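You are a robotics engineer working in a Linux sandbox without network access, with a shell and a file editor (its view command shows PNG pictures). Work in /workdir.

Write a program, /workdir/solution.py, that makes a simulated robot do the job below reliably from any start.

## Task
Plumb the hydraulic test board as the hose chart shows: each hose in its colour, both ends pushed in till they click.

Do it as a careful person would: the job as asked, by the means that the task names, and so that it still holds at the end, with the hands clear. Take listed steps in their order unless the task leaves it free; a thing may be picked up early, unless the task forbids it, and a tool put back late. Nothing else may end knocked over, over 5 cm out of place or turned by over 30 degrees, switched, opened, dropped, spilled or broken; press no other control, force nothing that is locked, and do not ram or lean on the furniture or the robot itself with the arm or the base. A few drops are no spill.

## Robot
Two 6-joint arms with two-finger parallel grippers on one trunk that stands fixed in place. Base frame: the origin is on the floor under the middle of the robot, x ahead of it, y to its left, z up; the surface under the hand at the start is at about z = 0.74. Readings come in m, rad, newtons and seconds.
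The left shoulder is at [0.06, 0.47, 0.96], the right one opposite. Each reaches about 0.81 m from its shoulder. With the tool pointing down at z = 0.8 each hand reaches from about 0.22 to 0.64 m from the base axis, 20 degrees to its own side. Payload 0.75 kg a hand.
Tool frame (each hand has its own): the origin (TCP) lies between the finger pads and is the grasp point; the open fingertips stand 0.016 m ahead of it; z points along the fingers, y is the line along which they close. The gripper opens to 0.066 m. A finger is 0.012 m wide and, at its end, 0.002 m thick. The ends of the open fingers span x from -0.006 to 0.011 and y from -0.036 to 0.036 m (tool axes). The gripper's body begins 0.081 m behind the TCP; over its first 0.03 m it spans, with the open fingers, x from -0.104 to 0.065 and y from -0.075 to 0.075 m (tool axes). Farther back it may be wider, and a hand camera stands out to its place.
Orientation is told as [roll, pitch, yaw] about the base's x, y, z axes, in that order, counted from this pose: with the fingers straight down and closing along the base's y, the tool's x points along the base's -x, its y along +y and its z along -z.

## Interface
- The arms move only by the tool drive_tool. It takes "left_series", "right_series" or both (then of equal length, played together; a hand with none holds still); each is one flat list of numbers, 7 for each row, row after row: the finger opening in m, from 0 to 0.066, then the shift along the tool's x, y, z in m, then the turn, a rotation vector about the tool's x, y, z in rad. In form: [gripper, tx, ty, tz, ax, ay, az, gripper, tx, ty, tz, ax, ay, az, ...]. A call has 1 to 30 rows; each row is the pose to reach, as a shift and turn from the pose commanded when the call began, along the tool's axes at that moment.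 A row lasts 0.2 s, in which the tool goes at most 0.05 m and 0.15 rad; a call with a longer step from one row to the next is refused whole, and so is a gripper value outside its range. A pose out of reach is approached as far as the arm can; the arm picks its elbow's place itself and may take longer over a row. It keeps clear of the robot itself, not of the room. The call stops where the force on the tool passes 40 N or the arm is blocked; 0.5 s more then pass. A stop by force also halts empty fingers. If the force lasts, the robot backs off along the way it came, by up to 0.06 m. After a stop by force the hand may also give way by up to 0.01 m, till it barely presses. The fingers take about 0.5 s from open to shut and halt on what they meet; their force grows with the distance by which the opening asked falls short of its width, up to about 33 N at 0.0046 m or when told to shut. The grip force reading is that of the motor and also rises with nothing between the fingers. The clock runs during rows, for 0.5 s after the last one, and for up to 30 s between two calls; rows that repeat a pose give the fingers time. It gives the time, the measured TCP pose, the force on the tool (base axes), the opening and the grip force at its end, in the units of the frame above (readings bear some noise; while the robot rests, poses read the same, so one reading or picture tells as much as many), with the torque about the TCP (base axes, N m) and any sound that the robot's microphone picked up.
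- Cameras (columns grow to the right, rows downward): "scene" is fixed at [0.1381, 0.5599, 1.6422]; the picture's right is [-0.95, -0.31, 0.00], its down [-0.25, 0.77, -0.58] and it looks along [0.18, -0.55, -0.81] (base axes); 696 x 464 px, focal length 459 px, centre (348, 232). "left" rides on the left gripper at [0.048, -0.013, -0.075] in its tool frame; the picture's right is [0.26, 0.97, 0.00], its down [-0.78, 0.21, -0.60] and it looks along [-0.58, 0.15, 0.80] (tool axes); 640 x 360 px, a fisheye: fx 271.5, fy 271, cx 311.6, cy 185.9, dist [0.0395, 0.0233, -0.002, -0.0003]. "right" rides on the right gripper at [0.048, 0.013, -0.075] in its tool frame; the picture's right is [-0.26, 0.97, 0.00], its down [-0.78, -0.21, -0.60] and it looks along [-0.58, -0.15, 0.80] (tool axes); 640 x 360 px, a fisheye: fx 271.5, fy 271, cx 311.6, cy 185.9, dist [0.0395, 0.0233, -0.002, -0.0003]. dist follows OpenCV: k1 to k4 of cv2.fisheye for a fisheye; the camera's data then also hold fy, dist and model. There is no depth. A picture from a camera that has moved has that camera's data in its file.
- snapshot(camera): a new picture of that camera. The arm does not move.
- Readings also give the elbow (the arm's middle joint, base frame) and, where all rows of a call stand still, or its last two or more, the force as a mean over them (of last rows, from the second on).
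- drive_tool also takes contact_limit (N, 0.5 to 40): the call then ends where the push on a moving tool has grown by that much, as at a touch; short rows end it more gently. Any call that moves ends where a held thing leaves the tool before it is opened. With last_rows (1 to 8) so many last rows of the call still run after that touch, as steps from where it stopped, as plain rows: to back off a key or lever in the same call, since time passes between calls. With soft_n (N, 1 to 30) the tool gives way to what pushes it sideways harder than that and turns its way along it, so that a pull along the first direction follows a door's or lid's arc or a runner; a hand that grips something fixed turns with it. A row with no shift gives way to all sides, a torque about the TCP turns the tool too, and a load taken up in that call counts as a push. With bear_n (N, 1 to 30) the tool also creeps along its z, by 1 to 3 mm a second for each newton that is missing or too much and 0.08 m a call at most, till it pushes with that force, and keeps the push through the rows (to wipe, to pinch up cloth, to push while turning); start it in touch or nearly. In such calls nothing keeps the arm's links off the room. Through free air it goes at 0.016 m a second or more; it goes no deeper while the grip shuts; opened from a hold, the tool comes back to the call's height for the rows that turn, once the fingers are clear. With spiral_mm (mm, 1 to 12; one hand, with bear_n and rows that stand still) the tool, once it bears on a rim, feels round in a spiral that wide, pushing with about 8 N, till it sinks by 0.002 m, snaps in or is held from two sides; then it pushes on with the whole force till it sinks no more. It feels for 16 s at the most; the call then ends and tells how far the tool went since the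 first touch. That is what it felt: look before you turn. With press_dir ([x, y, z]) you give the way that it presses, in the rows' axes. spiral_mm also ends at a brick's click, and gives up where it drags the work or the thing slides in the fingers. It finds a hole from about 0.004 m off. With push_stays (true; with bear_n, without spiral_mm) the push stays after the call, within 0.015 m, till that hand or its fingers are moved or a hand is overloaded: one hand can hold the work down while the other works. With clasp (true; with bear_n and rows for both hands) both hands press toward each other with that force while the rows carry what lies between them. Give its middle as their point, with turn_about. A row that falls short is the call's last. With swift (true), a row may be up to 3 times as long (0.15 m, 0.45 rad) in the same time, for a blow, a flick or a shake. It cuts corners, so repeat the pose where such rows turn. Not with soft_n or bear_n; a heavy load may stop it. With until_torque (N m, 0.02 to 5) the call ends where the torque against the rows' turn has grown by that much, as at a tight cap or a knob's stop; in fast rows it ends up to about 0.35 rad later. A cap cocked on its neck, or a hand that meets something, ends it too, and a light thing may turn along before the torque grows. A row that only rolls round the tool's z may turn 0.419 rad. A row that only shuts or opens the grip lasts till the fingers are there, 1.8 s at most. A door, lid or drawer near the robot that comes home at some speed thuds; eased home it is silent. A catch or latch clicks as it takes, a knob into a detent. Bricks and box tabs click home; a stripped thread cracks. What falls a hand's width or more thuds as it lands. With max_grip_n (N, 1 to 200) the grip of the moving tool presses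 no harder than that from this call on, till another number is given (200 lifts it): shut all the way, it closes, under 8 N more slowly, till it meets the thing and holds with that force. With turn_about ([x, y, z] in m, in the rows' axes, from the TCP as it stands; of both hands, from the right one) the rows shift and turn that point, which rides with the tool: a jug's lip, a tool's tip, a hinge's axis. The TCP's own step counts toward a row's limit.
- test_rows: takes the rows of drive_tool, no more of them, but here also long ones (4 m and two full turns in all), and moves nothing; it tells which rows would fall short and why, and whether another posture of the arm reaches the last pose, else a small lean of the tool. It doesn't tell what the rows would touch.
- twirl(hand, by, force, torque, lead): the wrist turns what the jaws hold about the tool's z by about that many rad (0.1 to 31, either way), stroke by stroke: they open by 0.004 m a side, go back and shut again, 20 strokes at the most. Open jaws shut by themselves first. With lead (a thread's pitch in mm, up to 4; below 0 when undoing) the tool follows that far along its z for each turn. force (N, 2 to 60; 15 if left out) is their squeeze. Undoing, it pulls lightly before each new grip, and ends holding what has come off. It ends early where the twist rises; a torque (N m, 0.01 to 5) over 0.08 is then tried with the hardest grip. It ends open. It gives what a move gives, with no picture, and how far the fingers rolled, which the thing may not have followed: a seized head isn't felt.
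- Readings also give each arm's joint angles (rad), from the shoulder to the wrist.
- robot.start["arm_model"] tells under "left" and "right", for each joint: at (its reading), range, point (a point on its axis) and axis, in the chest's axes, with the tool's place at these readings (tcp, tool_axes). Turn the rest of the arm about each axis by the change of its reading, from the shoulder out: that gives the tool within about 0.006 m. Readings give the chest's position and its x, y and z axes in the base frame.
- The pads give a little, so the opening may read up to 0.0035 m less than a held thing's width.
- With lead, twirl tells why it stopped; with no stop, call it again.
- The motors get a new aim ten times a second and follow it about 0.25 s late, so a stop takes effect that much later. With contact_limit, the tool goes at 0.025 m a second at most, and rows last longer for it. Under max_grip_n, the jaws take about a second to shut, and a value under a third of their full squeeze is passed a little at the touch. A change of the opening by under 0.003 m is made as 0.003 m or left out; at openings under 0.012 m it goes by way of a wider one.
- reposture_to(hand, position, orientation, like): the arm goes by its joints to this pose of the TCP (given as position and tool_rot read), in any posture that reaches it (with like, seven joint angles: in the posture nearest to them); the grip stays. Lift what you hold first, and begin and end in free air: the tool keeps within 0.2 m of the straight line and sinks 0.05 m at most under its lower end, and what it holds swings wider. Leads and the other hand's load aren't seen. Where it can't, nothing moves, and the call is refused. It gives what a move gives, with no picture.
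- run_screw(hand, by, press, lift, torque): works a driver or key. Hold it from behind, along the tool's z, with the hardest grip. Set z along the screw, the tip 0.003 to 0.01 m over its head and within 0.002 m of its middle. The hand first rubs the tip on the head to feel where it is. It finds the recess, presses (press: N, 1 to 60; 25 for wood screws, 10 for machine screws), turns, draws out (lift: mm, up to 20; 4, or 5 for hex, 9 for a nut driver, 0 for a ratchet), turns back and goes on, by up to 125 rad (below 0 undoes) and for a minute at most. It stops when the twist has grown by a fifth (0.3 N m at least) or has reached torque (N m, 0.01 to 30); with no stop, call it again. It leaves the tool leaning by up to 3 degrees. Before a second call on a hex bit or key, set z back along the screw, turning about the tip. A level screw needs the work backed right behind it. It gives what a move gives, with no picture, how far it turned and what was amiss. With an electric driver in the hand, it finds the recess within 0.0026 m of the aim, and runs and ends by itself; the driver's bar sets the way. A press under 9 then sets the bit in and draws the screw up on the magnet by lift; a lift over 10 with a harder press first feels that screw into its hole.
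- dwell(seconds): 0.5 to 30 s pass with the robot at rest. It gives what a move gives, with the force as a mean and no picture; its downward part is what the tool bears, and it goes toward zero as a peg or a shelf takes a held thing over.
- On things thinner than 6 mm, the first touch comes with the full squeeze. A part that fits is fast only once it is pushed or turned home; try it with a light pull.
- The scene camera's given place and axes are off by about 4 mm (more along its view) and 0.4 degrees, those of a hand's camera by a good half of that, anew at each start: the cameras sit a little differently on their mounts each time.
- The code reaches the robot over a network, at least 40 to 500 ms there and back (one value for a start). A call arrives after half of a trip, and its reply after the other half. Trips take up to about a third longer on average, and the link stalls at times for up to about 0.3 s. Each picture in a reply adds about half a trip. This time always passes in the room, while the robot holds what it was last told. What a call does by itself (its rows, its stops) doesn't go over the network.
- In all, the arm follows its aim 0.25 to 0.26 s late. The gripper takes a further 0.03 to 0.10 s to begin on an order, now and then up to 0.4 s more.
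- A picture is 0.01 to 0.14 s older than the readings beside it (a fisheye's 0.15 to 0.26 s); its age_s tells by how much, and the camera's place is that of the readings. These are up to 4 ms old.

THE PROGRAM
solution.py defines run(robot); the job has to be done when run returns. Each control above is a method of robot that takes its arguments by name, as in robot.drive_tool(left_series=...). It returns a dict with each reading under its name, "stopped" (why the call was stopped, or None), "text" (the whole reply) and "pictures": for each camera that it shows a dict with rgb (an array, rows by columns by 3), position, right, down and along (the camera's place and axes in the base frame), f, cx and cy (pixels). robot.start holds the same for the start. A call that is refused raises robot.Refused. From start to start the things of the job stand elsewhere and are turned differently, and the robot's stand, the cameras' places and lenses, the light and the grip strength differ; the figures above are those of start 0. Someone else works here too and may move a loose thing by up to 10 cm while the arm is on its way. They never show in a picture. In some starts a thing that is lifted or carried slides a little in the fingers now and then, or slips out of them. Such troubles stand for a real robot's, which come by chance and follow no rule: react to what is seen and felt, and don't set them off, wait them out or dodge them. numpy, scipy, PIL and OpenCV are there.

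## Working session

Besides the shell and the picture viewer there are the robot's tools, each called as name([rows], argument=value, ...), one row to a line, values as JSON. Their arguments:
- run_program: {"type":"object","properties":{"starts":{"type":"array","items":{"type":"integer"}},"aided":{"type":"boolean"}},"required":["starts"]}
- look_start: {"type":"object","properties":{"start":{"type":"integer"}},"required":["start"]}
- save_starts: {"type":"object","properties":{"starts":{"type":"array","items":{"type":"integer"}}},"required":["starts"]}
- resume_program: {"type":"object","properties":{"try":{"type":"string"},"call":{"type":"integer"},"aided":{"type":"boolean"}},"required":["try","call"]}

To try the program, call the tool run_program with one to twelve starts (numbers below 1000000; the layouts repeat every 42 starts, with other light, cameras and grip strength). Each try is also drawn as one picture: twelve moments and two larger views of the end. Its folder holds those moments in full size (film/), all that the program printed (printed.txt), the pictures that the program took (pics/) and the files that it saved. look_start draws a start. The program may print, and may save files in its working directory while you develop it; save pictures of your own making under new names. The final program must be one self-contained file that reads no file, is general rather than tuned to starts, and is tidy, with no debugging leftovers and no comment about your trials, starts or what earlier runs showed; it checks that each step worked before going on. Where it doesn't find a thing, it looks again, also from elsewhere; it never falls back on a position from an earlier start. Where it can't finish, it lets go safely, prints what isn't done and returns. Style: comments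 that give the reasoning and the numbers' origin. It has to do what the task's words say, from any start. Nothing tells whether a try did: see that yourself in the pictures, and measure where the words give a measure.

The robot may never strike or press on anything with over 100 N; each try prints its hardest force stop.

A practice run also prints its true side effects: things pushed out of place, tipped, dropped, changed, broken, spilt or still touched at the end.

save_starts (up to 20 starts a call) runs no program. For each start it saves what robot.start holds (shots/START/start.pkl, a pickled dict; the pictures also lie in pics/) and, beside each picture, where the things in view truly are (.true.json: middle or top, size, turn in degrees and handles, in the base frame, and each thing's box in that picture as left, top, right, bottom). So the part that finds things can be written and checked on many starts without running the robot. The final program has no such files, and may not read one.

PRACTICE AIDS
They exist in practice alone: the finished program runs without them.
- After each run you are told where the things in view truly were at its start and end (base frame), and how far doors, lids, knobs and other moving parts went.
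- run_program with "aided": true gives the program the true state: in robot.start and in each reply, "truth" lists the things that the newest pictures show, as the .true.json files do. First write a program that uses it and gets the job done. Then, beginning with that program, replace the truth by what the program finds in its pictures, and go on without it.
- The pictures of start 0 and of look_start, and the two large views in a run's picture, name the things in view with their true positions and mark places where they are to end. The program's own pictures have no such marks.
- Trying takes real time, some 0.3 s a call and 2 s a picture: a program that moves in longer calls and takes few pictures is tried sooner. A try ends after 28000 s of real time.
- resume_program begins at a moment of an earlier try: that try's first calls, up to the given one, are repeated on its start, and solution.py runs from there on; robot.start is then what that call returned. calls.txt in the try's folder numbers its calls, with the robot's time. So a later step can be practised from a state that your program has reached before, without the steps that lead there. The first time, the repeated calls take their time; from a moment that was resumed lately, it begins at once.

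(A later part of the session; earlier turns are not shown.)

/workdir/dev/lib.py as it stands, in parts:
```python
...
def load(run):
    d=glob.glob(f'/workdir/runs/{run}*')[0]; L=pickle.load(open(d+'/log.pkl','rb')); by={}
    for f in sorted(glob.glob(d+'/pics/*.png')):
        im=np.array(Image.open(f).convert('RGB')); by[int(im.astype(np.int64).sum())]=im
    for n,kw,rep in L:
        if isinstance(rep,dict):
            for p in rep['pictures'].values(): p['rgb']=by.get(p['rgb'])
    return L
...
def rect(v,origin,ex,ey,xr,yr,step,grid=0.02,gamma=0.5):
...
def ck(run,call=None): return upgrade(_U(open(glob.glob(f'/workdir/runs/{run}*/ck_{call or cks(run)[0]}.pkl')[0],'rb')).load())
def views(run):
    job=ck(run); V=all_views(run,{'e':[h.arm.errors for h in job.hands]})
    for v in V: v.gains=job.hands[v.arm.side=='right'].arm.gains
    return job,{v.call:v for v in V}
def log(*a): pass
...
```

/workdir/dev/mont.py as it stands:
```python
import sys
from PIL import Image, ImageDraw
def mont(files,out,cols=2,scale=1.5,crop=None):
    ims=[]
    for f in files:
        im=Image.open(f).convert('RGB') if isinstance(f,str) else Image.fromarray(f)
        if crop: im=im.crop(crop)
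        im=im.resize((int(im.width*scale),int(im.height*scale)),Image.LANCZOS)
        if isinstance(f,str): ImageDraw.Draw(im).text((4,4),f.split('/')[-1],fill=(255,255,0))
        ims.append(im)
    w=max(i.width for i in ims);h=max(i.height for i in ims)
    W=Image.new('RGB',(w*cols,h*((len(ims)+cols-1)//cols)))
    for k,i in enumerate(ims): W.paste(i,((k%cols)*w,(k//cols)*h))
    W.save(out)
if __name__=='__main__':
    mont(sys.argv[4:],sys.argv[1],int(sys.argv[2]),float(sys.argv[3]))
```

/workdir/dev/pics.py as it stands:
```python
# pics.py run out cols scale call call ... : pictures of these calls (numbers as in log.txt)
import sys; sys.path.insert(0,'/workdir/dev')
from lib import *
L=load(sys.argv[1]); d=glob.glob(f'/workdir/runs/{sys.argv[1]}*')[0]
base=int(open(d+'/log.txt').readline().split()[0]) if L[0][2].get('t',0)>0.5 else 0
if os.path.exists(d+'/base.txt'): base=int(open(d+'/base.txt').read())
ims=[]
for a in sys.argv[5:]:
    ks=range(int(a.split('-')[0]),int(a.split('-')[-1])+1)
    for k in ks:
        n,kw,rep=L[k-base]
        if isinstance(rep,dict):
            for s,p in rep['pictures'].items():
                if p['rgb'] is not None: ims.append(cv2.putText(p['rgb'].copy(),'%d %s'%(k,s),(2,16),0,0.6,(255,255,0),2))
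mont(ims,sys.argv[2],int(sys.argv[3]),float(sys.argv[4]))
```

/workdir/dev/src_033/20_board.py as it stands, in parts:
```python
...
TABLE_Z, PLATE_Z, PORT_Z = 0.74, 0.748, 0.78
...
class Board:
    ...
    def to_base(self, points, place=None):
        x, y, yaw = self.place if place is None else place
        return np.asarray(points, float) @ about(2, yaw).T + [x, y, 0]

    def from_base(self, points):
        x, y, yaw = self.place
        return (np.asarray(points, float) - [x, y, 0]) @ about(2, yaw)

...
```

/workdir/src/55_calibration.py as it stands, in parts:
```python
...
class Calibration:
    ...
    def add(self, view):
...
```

View /workdir/v/a.png

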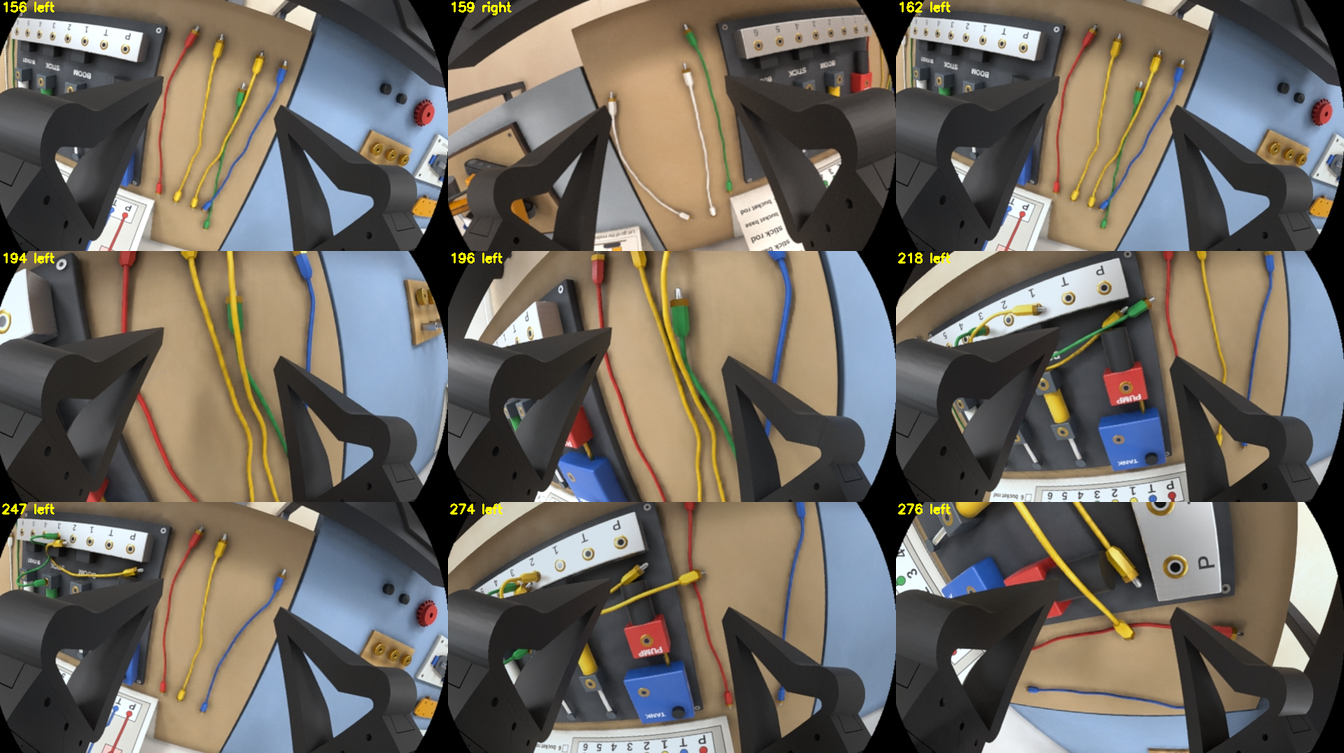

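```bash
cd /workdir; awk '$1>=60 && $1<=262' runs/038_start15/log.txt | grep "near ends white\|laid\|close look\|crowded\|==" | cut -c1-260; awk '$1>=626 && $1<=695' runs/038_start15/log.txt | grep "near ends\|lookout\|close look\|==" | cut -c1-260; python3 dev/pics.py 038_start15 v/a.png 3 0.7 38-42 156-160 226-230 255-259 630-634 685-690
```

```text
60 139s == receive white right
68 162s   close look mid [ 0.2957 -0.049   0.7862] az -105 dip 0 s 0.49 
79 188s   laid mid [ 0.2667 -0.3466  0.7461] az 179 dip -0 s 1.00 [0.5  0.27 2.47 0.05 0.43 0.46]
80 191s == give blue right
86 205s   close look mid [ 0.2464 -0.2914  0.7442] az -178 dip -1 s 0.61 [true [3.6 0.4 1.8] dip 0]
97 228s   laid mid [0.2956 0.0531 0.7861] az 89 dip -0 s 1.00 [1.09 0.74 1.38 0.23 0.74 2.52]
98 233s == receive blue left
105 249s   close look mid [0.2959 0.053  0.785 ] az 94 dip 3 s 0.73 [true [-0.9  1.   1. ] dip 2]
116 276s   laid mid [0.2736 0.3733 0.7461] az 179 dip -0 s 1.00 [-0.4   0.26  2.5  -0.04  0.43 -0.35]
117 278s == give yellow right
123 295s   close look mid [ 0.307  -0.3099  0.7438] az 173 dip -0 s 0.66 [true [3.  0.9 2.2] dip 0]
134 318s   laid mid [0.2954 0.0331 0.7861] az 89 dip -0 s 1.00 [ 1.13  0.88  1.07 -0.    1.2   2.71]
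135 323s == receive yellow left
142 339s   close look mid [0.2949 0.033  0.785 ] az 97 dip 7 s 0.70 [true [-0.9  1.   1. ] dip 3]
153 367s   laid mid [0.3532 0.3326 0.7461] az 179 dip -0 s 1.00 [-0.44  0.38  2.22  0.02  0.51 -0.45]
156 372s  near ends white []
159 378s  near ends white ['mid [ 0.2395 -0.2307  0.7462] az 179 dip 0 s 0.65', 'mid [ 0.2242 -0.3577  0.7464] az 173 dip 0 s 0.50', 'mid [ 0.4818 -0.242   0.7456] az 169 dip -0 s 0.28']
160 380s == passes [('white', 'left')]
160 380s == give white left
162 383s  near ends white []
176 411s   close look mid [0.4519 0.0488 0.799 ] az 32 dip 75 s 0.44 
182 426s   close look mid [0.3088 0.177  0.7705] az 129 dip 56 s 0.13 
188 441s  near ends white []
205 479s == receive white right
226 521s  near ends white []
229 527s  near ends white ['mid [ 0.2401 -0.2307  0.7466] az -179 dip 1 s 0.65', 'mid [ 0.2244 -0.3576  0.7464] az 173 dip 0 s 0.50', 'mid [ 0.4797 -0.2416  0.746 ] az 167 dip 0 s 0.28']
230 530s == passes [('white', 'left')]
230 530s == give white left
232 532s  near ends white []
240 552s   close look mid [ 0.4551 -0.0006  0.7539] az -138 dip 4 s 0.11 
247 572s   close look mid [0.6475 0.0688 0.7496] az 90 dip 2 s 0.44 
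253 584s   close look mid [ 0.2642 -0.1518  0.7687] az -115 dip 62 s 0.30 
259 595s   close look mid [ 0.2399 -0.229   0.7486] az 178 dip -4 s 0.75 
259 595s   crowded 0
628 1406s == plug white 5 anchor None
632 1415s  near ends white ['mid [ 0.2392 -0.2307  0.7462] az 177 dip 0 s 0.64', 'mid [ 0.2243 -0.3577  0.7465] az 173 dip 0 s 0.50']
636 1424s   close look mid [ 0.2387 -0.2294  0.7449] az 178 dip 0 s 0.69 
654 1460s == plug white bucket base anchor 5
663 1487s   close look mid [ 0.347  -0.2189  0.7449] az -103 dip 5 s 0.66 
683 1526s == plug white 6 anchor None
687 1534s  near ends white ['mid [ 0.2242 -0.3575  0.7463] az 173 dip -0 s 0.51']
689 1537s  lookout 0.0600 0.2200 ['mid [ 0.2241 -0.3563  0.7475] az 164 dip -12 s 0.67', 'mid [ 0.4871 -0.2593  0.7508] az 38 dip 2 s 0.64', 'mid [0.4281 0.1012 0.7562] az -68 dip 20 s 0.51', 'mid [0.4165 0.0393 0.7853] az -83 dip 26 s 0.44', 'mid [ 0.4067 -0.
693 1545s   close look mid [ 0.2235 -0.3569  0.7445] az 175 dip 1 s 0.65 
```

View /workdir/v/a.png

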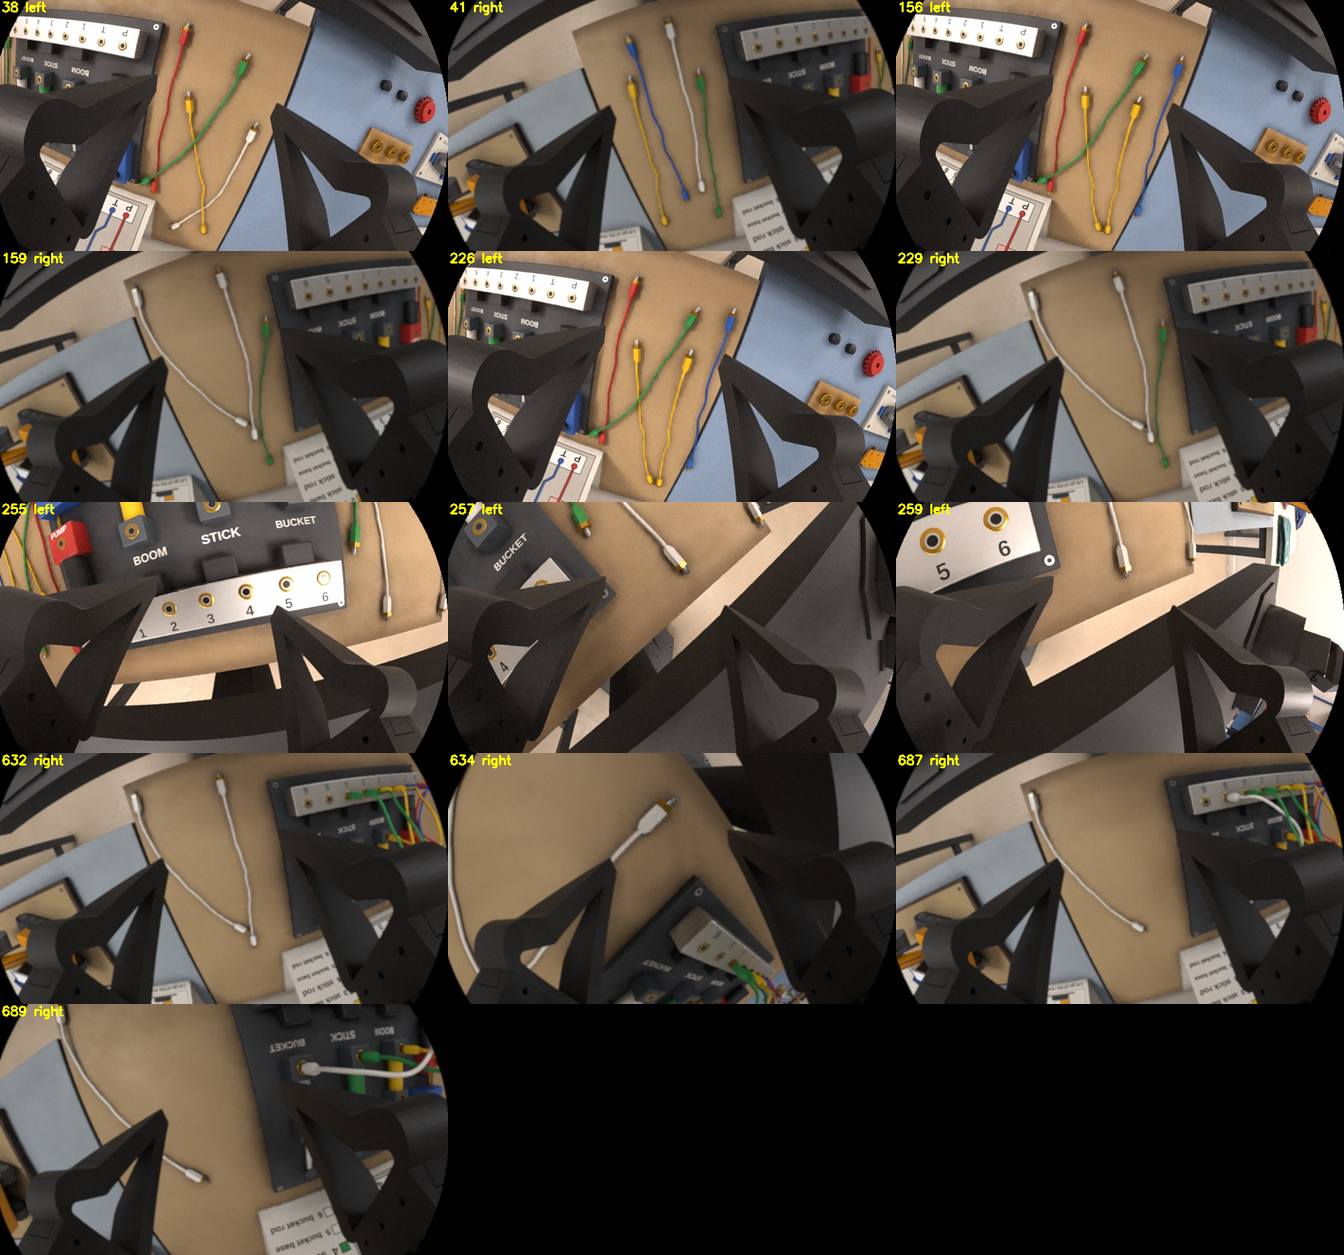

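View /workdir/start0/pics/000_scene.png

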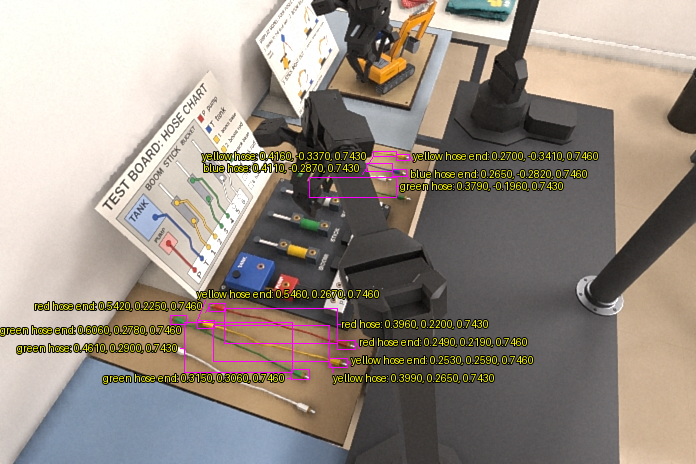

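```bash
cd /workdir/dev; cat > n2.py <<'P'
from lib import *
ims=[]
for run,calls in (('038_start15',(156,159)),('038_start11',(156,159)),('036_start14',(152,155))):
    job,V=views(run); B=job.board
    for c in calls:
        v=V[min(V,key=lambda k:abs(k-c))]; s=v.arm.outward
        o=B.to_base([0,0,TABLE_Z]); ex=B.to_base([1,0,TABLE_Z])-o; ey=B.to_base([0,1,TABLE_Z])-o
        ims.append(rect(v,o,ex,ey*s,(-0.16,0.42),(0.12,0.56),0.001,0.04,0.7))
mont(ims,'/workdir/v/a.png',2,1)
P
python3 n2.py
```

```text
(no output)
```

View /workdir/v/a.png

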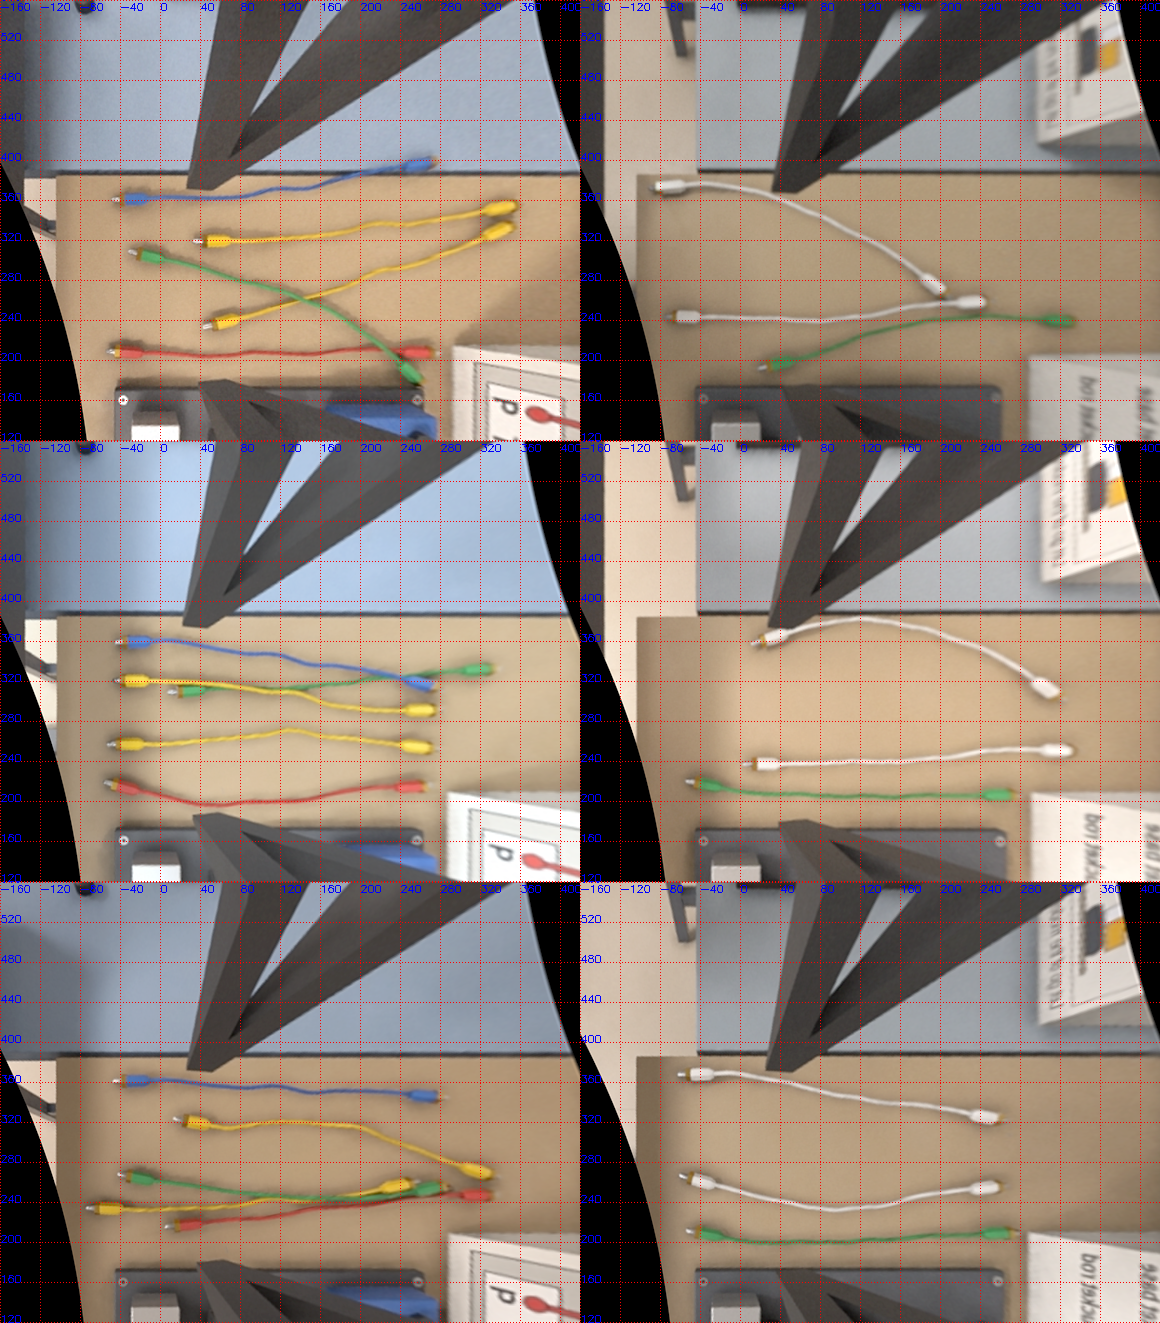

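```bash
cd /workdir/dev; cat > n3.py <<'P'
from lib import *
for d in sorted(glob.glob('/workdir/runs/03[3-8]*')):
    run=d.split('/')[-1]
    try: L=pickle.load(open(d+'/log.pkl','rb')); B=ck(run).board
    except Exception as e: continue
    S=set()
    for n,kw,rep in L:
        if isinstance(rep,dict):
            for t in rep.get('truth') or []:
                p=B.from_base(t['centre'])
                if abs(p[1])>0.385 : S.add((t['name'],*p.round(3).tolist()))
    print(run,sorted(S)[:8])
ims=[]
for run,c in (('038_start15',156),('038_start11',156),('036_start14',152),('034_start17',150)):
    job,V=views(run); B=job.board
    v=V[min([k for k in V if V[k].arm.side=='left'],key=lambda k:abs(k-c))]; s=v.arm.outward
    o=B.to_base([0,0,TABLE_Z]); ex=B.to_base([1,0,TABLE_Z])-o; ey=B.to_base([0,1,TABLE_Z])-o
    ims.append(rect(v,o,ex,ey*s,(-0.16,0.42),(0.32,0.76),0.001,0.04,0.7))
mont(ims,'/workdir/v/a.png',2,1)
P
python3 n3.py
```

```text
033_start6 []
033_start7 [('yellow hose end', 0.316, 0.394, 0.746), ('yellow hose end', 0.318, 0.395, 0.746), ('yellow hose end', 0.348, 0.403, 0.755)]
034_start10 []
034_start17 [('blue hose end', 0.282, 0.386, 0.756), ('yellow hose end', 0.276, -0.417, 0.746), ('yellow hose end', 0.276, -0.416, 0.746)]
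035_start16 [('blue hose end', 0.287, 0.422, 0.77)]
035_start8 [('blue hose end', 0.276, 0.396, 0.758)]
036_start14 []
036_start9 []
037_start11 []
037_start15 []
038_start11 []
038_start15 [('blue hose end', 0.253, 0.398, 0.746), ('blue hose end', 0.255, 0.399, 0.746), ('blue hose end', 0.262, 0.398, 0.756)]
```

View /workdir/v/a.png

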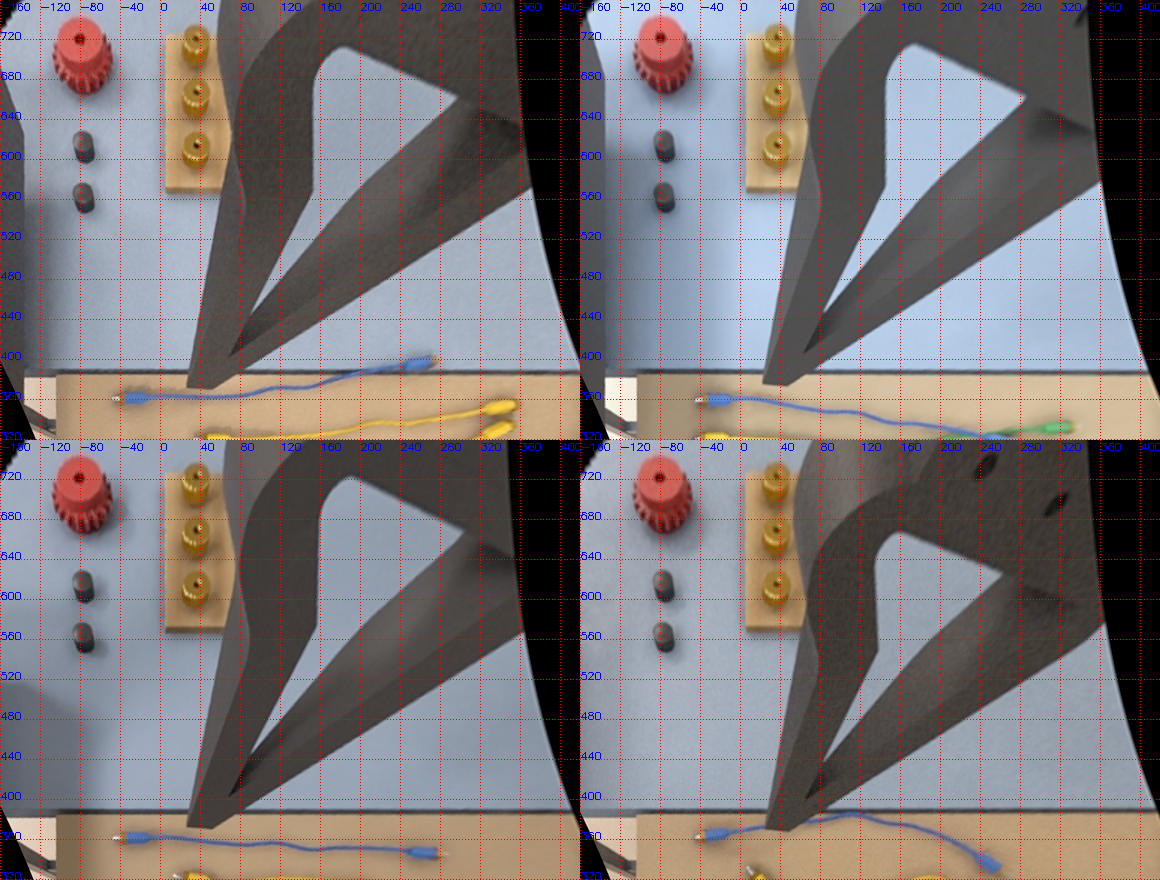

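```bash
cd /workdir; cat dev/m6.py; python3 dev/m6.py 036 200 | grep -v "^036_start14" | sort -k2,3 | cut -c1-150 | grep "bucket\|False\|fails\|front\|side"; grep "port bucket" runs/03[68]*/log.txt; grep -A12 "port bucket base" runs/038_start11/log.txt | grep "tap\|push\|rock\|hold"
```

```text
import re,glob,sys,numpy as np
rows=[]
for d in sorted(glob.glob('/workdir/runs/0*')):
    if d.split('/')[-1][:3]<sys.argv[1]: continue
    try: L=open(d+'/log.txt').read().split('\n')
    except: continue
    taps=[]; snap=False; port=None
    for l in L:
        w=[x for x in l.replace(' tip ',' ').replace('tap ','tap x ').replace('push ','push x ').split()]; w=[x for i,x in enumerate(w) if not (i==4 and w[2] in('tap','push') and 0)]
        if len(w)<4: continue
        if w[2]=='port': port=' '.join(w[3:w.index('az')]); az=float(w[w.index('az')+1])
        if w[2]=='picked': m=re.search(r'dip (\S+) s.*theta (\S+) back (\S+) n (\S+) y \S+ w (\S+)',l); pk=[float(x) for x in m.groups()]
        if w[2]=='hold:': taps=[]; snap=False
        if w[2]=='tap': taps.append([float(x) for x in w[4:7]])
        if w[2]=='HEARD' and 'snap' in l: snap=True
        if w[2]=='push' and taps:
            t=np.array(taps); p=np.array([float(x) for x in w[4:7]]); rim=t[:,2].max()
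            rows.append((d.split('/')[-1],port,az,len(t),*t[-1,:2],t[-1,2]-rim,*(p[:2]-t[-1,:2]),p[2]-rim,snap,*pk))
rows.sort(key=lambda r:-r[6])
for r in rows[:int(sys.argv[2])]+[r for r in rows[int(sys.argv[2]):] if not r[10]]: print('%-12s %-11s az%4.0f n%d tap %5.1f %5.1f sink %5.1f veer %5.1f %5.1f depth %5.1f %-5s dip %3.0f th %4.1f b %4.1f n %4.1f w %.4f'%r)
A=np.array([r[2:11] for r in rows],float); print(len(A),'fails',(A[:,8]==0).sum())
for name,m in(('front',abs(A[:,0])<45),('side',abs(A[:,0])>=45)):
    m=m&(A[:,8]>0); print(name,m.sum(),'tap',A[m,2:4].mean(0).round(2),A[m,2:4].std(0).round(2),'veer',A[m,5:7].mean(0).round(2),A[m,5:7].std(0).round(2),'final',(A[m,2:4]+A[m,5:7]).mean(0).round(2),(A[m,2:4]+A[m,5:7]).std(0).round(2),'corr sink',np.corrcoef(A[m,2],A[m,4])[0,1].round(2))
036_start9   P           az -90 n9 tap   4.4  -0.4 sink  -2.9 veer   1.7   0.3 depth  -6.2 False dip   1 th 52.5 b 26.0 n -0.9 w 0.0122
036_start9   boom rod    az -75 n11 tap  -4.1  -1.2 sink  -1.7 veer   5.6  -0.6 depth  -5.6 False dip  28 th 52.4 b 23.9 n  4.0 w 0.0107
036_start9   bucket base az  65 n2 tap   0.3   0.2 sink  -3.0 veer   0.3  -0.2 depth -10.1 True  dip  10 th 57.0 b 23.8 n  4.0 w 0.0121
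036_start9   bucket rod  az  85 n2 tap  -0.5   0.0 sink  -3.2 veer  -0.1   0.2 depth  -9.9 True  dip  11 th 62.3 b 23.7 n  2.9 w 0.0117
037_start11  2           az -85 n8 tap   3.5   0.4 sink  -2.5 veer   2.7   0.1 depth  -7.3 False dip   0 th 51.8 b 23.9 n  0.8 w 0.0121
037_start15  4           az  80 n2 tap  -0.6  -0.1 sink  -3.6 veer   1.8   0.1 depth  -5.8 False dip  -0 th 52.0 b 24.3 n  0.7 w 0.0122
038_start15  4           az  80 n3 tap   0.2  -0.1 sink  -2.7 veer   3.4   0.0 depth  -6.2 False dip  -0 th 52.2 b 23.9 n  0.7 w 0.0122
037_start15  5           az  80 n7 tap   5.1  -0.4 sink  -2.6 veer   2.1   0.2 depth  -3.4 False dip  -0 th 52.0 b 24.3 n  0.7 w 0.0122
038_start11  bucket base az  65 n2 tap   1.0  -0.5 sink  -3.8 veer   0.0  -0.2 depth  -5.9 False dip   7 th 51.9 b 22.0 n  2.6 w 0.0118
038_start11  bucket base az  65 n2 tap   1.2  -0.2 sink  -3.4 veer   0.0  -0.4 depth  -8.9 True  dip   8 th 52.1 b 21.8 n  2.9 w 0.0121
038_start11  bucket base az  65 n3 tap  -0.0  -0.4 sink  -2.8 veer   1.4  -0.5 depth  -4.7 False dip   8 th 52.2 b 23.6 n  3.4 w 0.0105
038_start15  bucket base az  65 n2 tap   0.7   0.5 sink  -3.5 veer   2.4  -0.7 depth  -5.5 False dip   4 th 52.1 b 23.2 n -1.0 w 0.0122
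038_start11  bucket rod  az  85 n2 tap   0.2  -0.3 sink  -4.1 veer   1.2  -0.1 depth  -8.1 False dip   5 th 69.1 b 21.9 n  0.8 w 0.0121
038_start15  bucket rod  az  85 n4 tap  -3.7  -0.2 sink  -3.7 veer   0.2  -0.3 depth  -9.7 True  dip   2 th 57.1 b 23.8 n  3.3 w 0.0122
front 10 tap [ 0.8  -0.35] [0.7 0.6] veer [ 0.3  -0.26] [0.38 0.27] final [ 1.1  -0.61] [0.63 0.76] corr sink 0.55
side 54 tap [ 1.11 -0.04] [1.15 0.36] veer [0.27 0.08] [0.43 0.27] final [1.38 0.05] [1.14 0.38] corr sink 0.35
74 fails 10
runs/036_start14/log.txt:554 1105s   port bucket base az 65 [ 0.7   0.65  1.93 -0.78 -0.53  0.46]
runs/036_start14/log.txt:602 1197s   port bucket rod az 85 [ 0.46  0.94  1.48 -1.38 -0.96  0.76]
runs/036_start9/log.txt:737 1479s   port bucket base az 65 [ 0.67  0.52  2.23 -0.65 -0.66  0.28]
runs/036_start9/log.txt:790 1583s   port bucket rod az 85 [ 0.43  0.73  1.82 -1.44 -0.89  0.68]
runs/038_start11/log.txt:681 1362s   port bucket base az 65 [ 0.56  0.46  2.28 -0.86 -0.6   0.39]
runs/038_start11/log.txt:713 1419s   port bucket base az 65 [ 0.56  0.46  2.28 -0.86 -0.6   0.39]
runs/038_start11/log.txt:742 1469s   port bucket base az 65 [ 0.56  0.46  2.28 -0.86 -0.6   0.38]
runs/038_start11/log.txt:795 1570s   port bucket rod az 85 [ 0.29  0.77  1.87 -1.42 -1.07  0.54]
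runs/038_start15/log.txt:671 1502s   port bucket base az 65 [ 0.68  0.49  2.21 -0.74 -0.54  0.38]
runs/038_start15/log.txt:725 1616s   port bucket rod az 85 [ 0.44  0.7   1.8  -1.55 -0.81  0.79]
686 1371s   hold: slide -1.0 score 0.53 w 0.0105 
687 1374s   tap    tip 1.4 -6.7 0.7 [-5.8 -4.4 17.2]
688 1377s   tap    tip 1.6 0.6 0.8 [-4.8 -3.3 15.4]
689 1380s   tap    tip -0.0 -0.4 -2.0 [ 1.  -1.4 14. ]
690 1382s   push   tip 1.4 -0.9 -3.9 [-10.3  -6.   32.7]
691 1384s   rock   tip 2.2 -0.6 -5.8 [ 7.2  8.2 12.9]
692 1387s   rock   tip 2.2 -0.6 -5.8 [-5.  -0.8 26.3]
695 1390s   hold: slide -3.0 score 0.57 w 0.0105 
718 1428s   hold: slide 0.0 score 0.56 w 0.0118 
719 1431s   tap    tip 1.0 -6.7 0.1 [-3.9 -2.8 13.2]
720 1434s   tap    tip 1.0 -0.5 -3.7 [ 3.7  2.5 10. ]
721 1436s   push   tip 1.0 -0.7 -5.8 [-9.2 -6.1 33.7]
722 1438s   rock   tip 2.2 -0.4 -6.4 [0.6 1.4 0.5]
723 1440s   rock   tip 1.8 -0.5 -6.2 [-8.2 -3.6 25.2]
726 1443s   hold: slide -2.0 score 0.56 w 0.0105 
747 1476s   hold: slide 0.0 score 0.55 w 0.0121 
748 1480s   tap    tip 1.3 -7.1 -0.3 [-2.  -1.2 14.5]
749 1483s   tap    tip 1.2 -0.2 -3.7 [ 4.5  3.3 10.9]
750 1484s   push   tip 1.2 -0.6 -9.2 [-6.9 -3.6 28.9]
```

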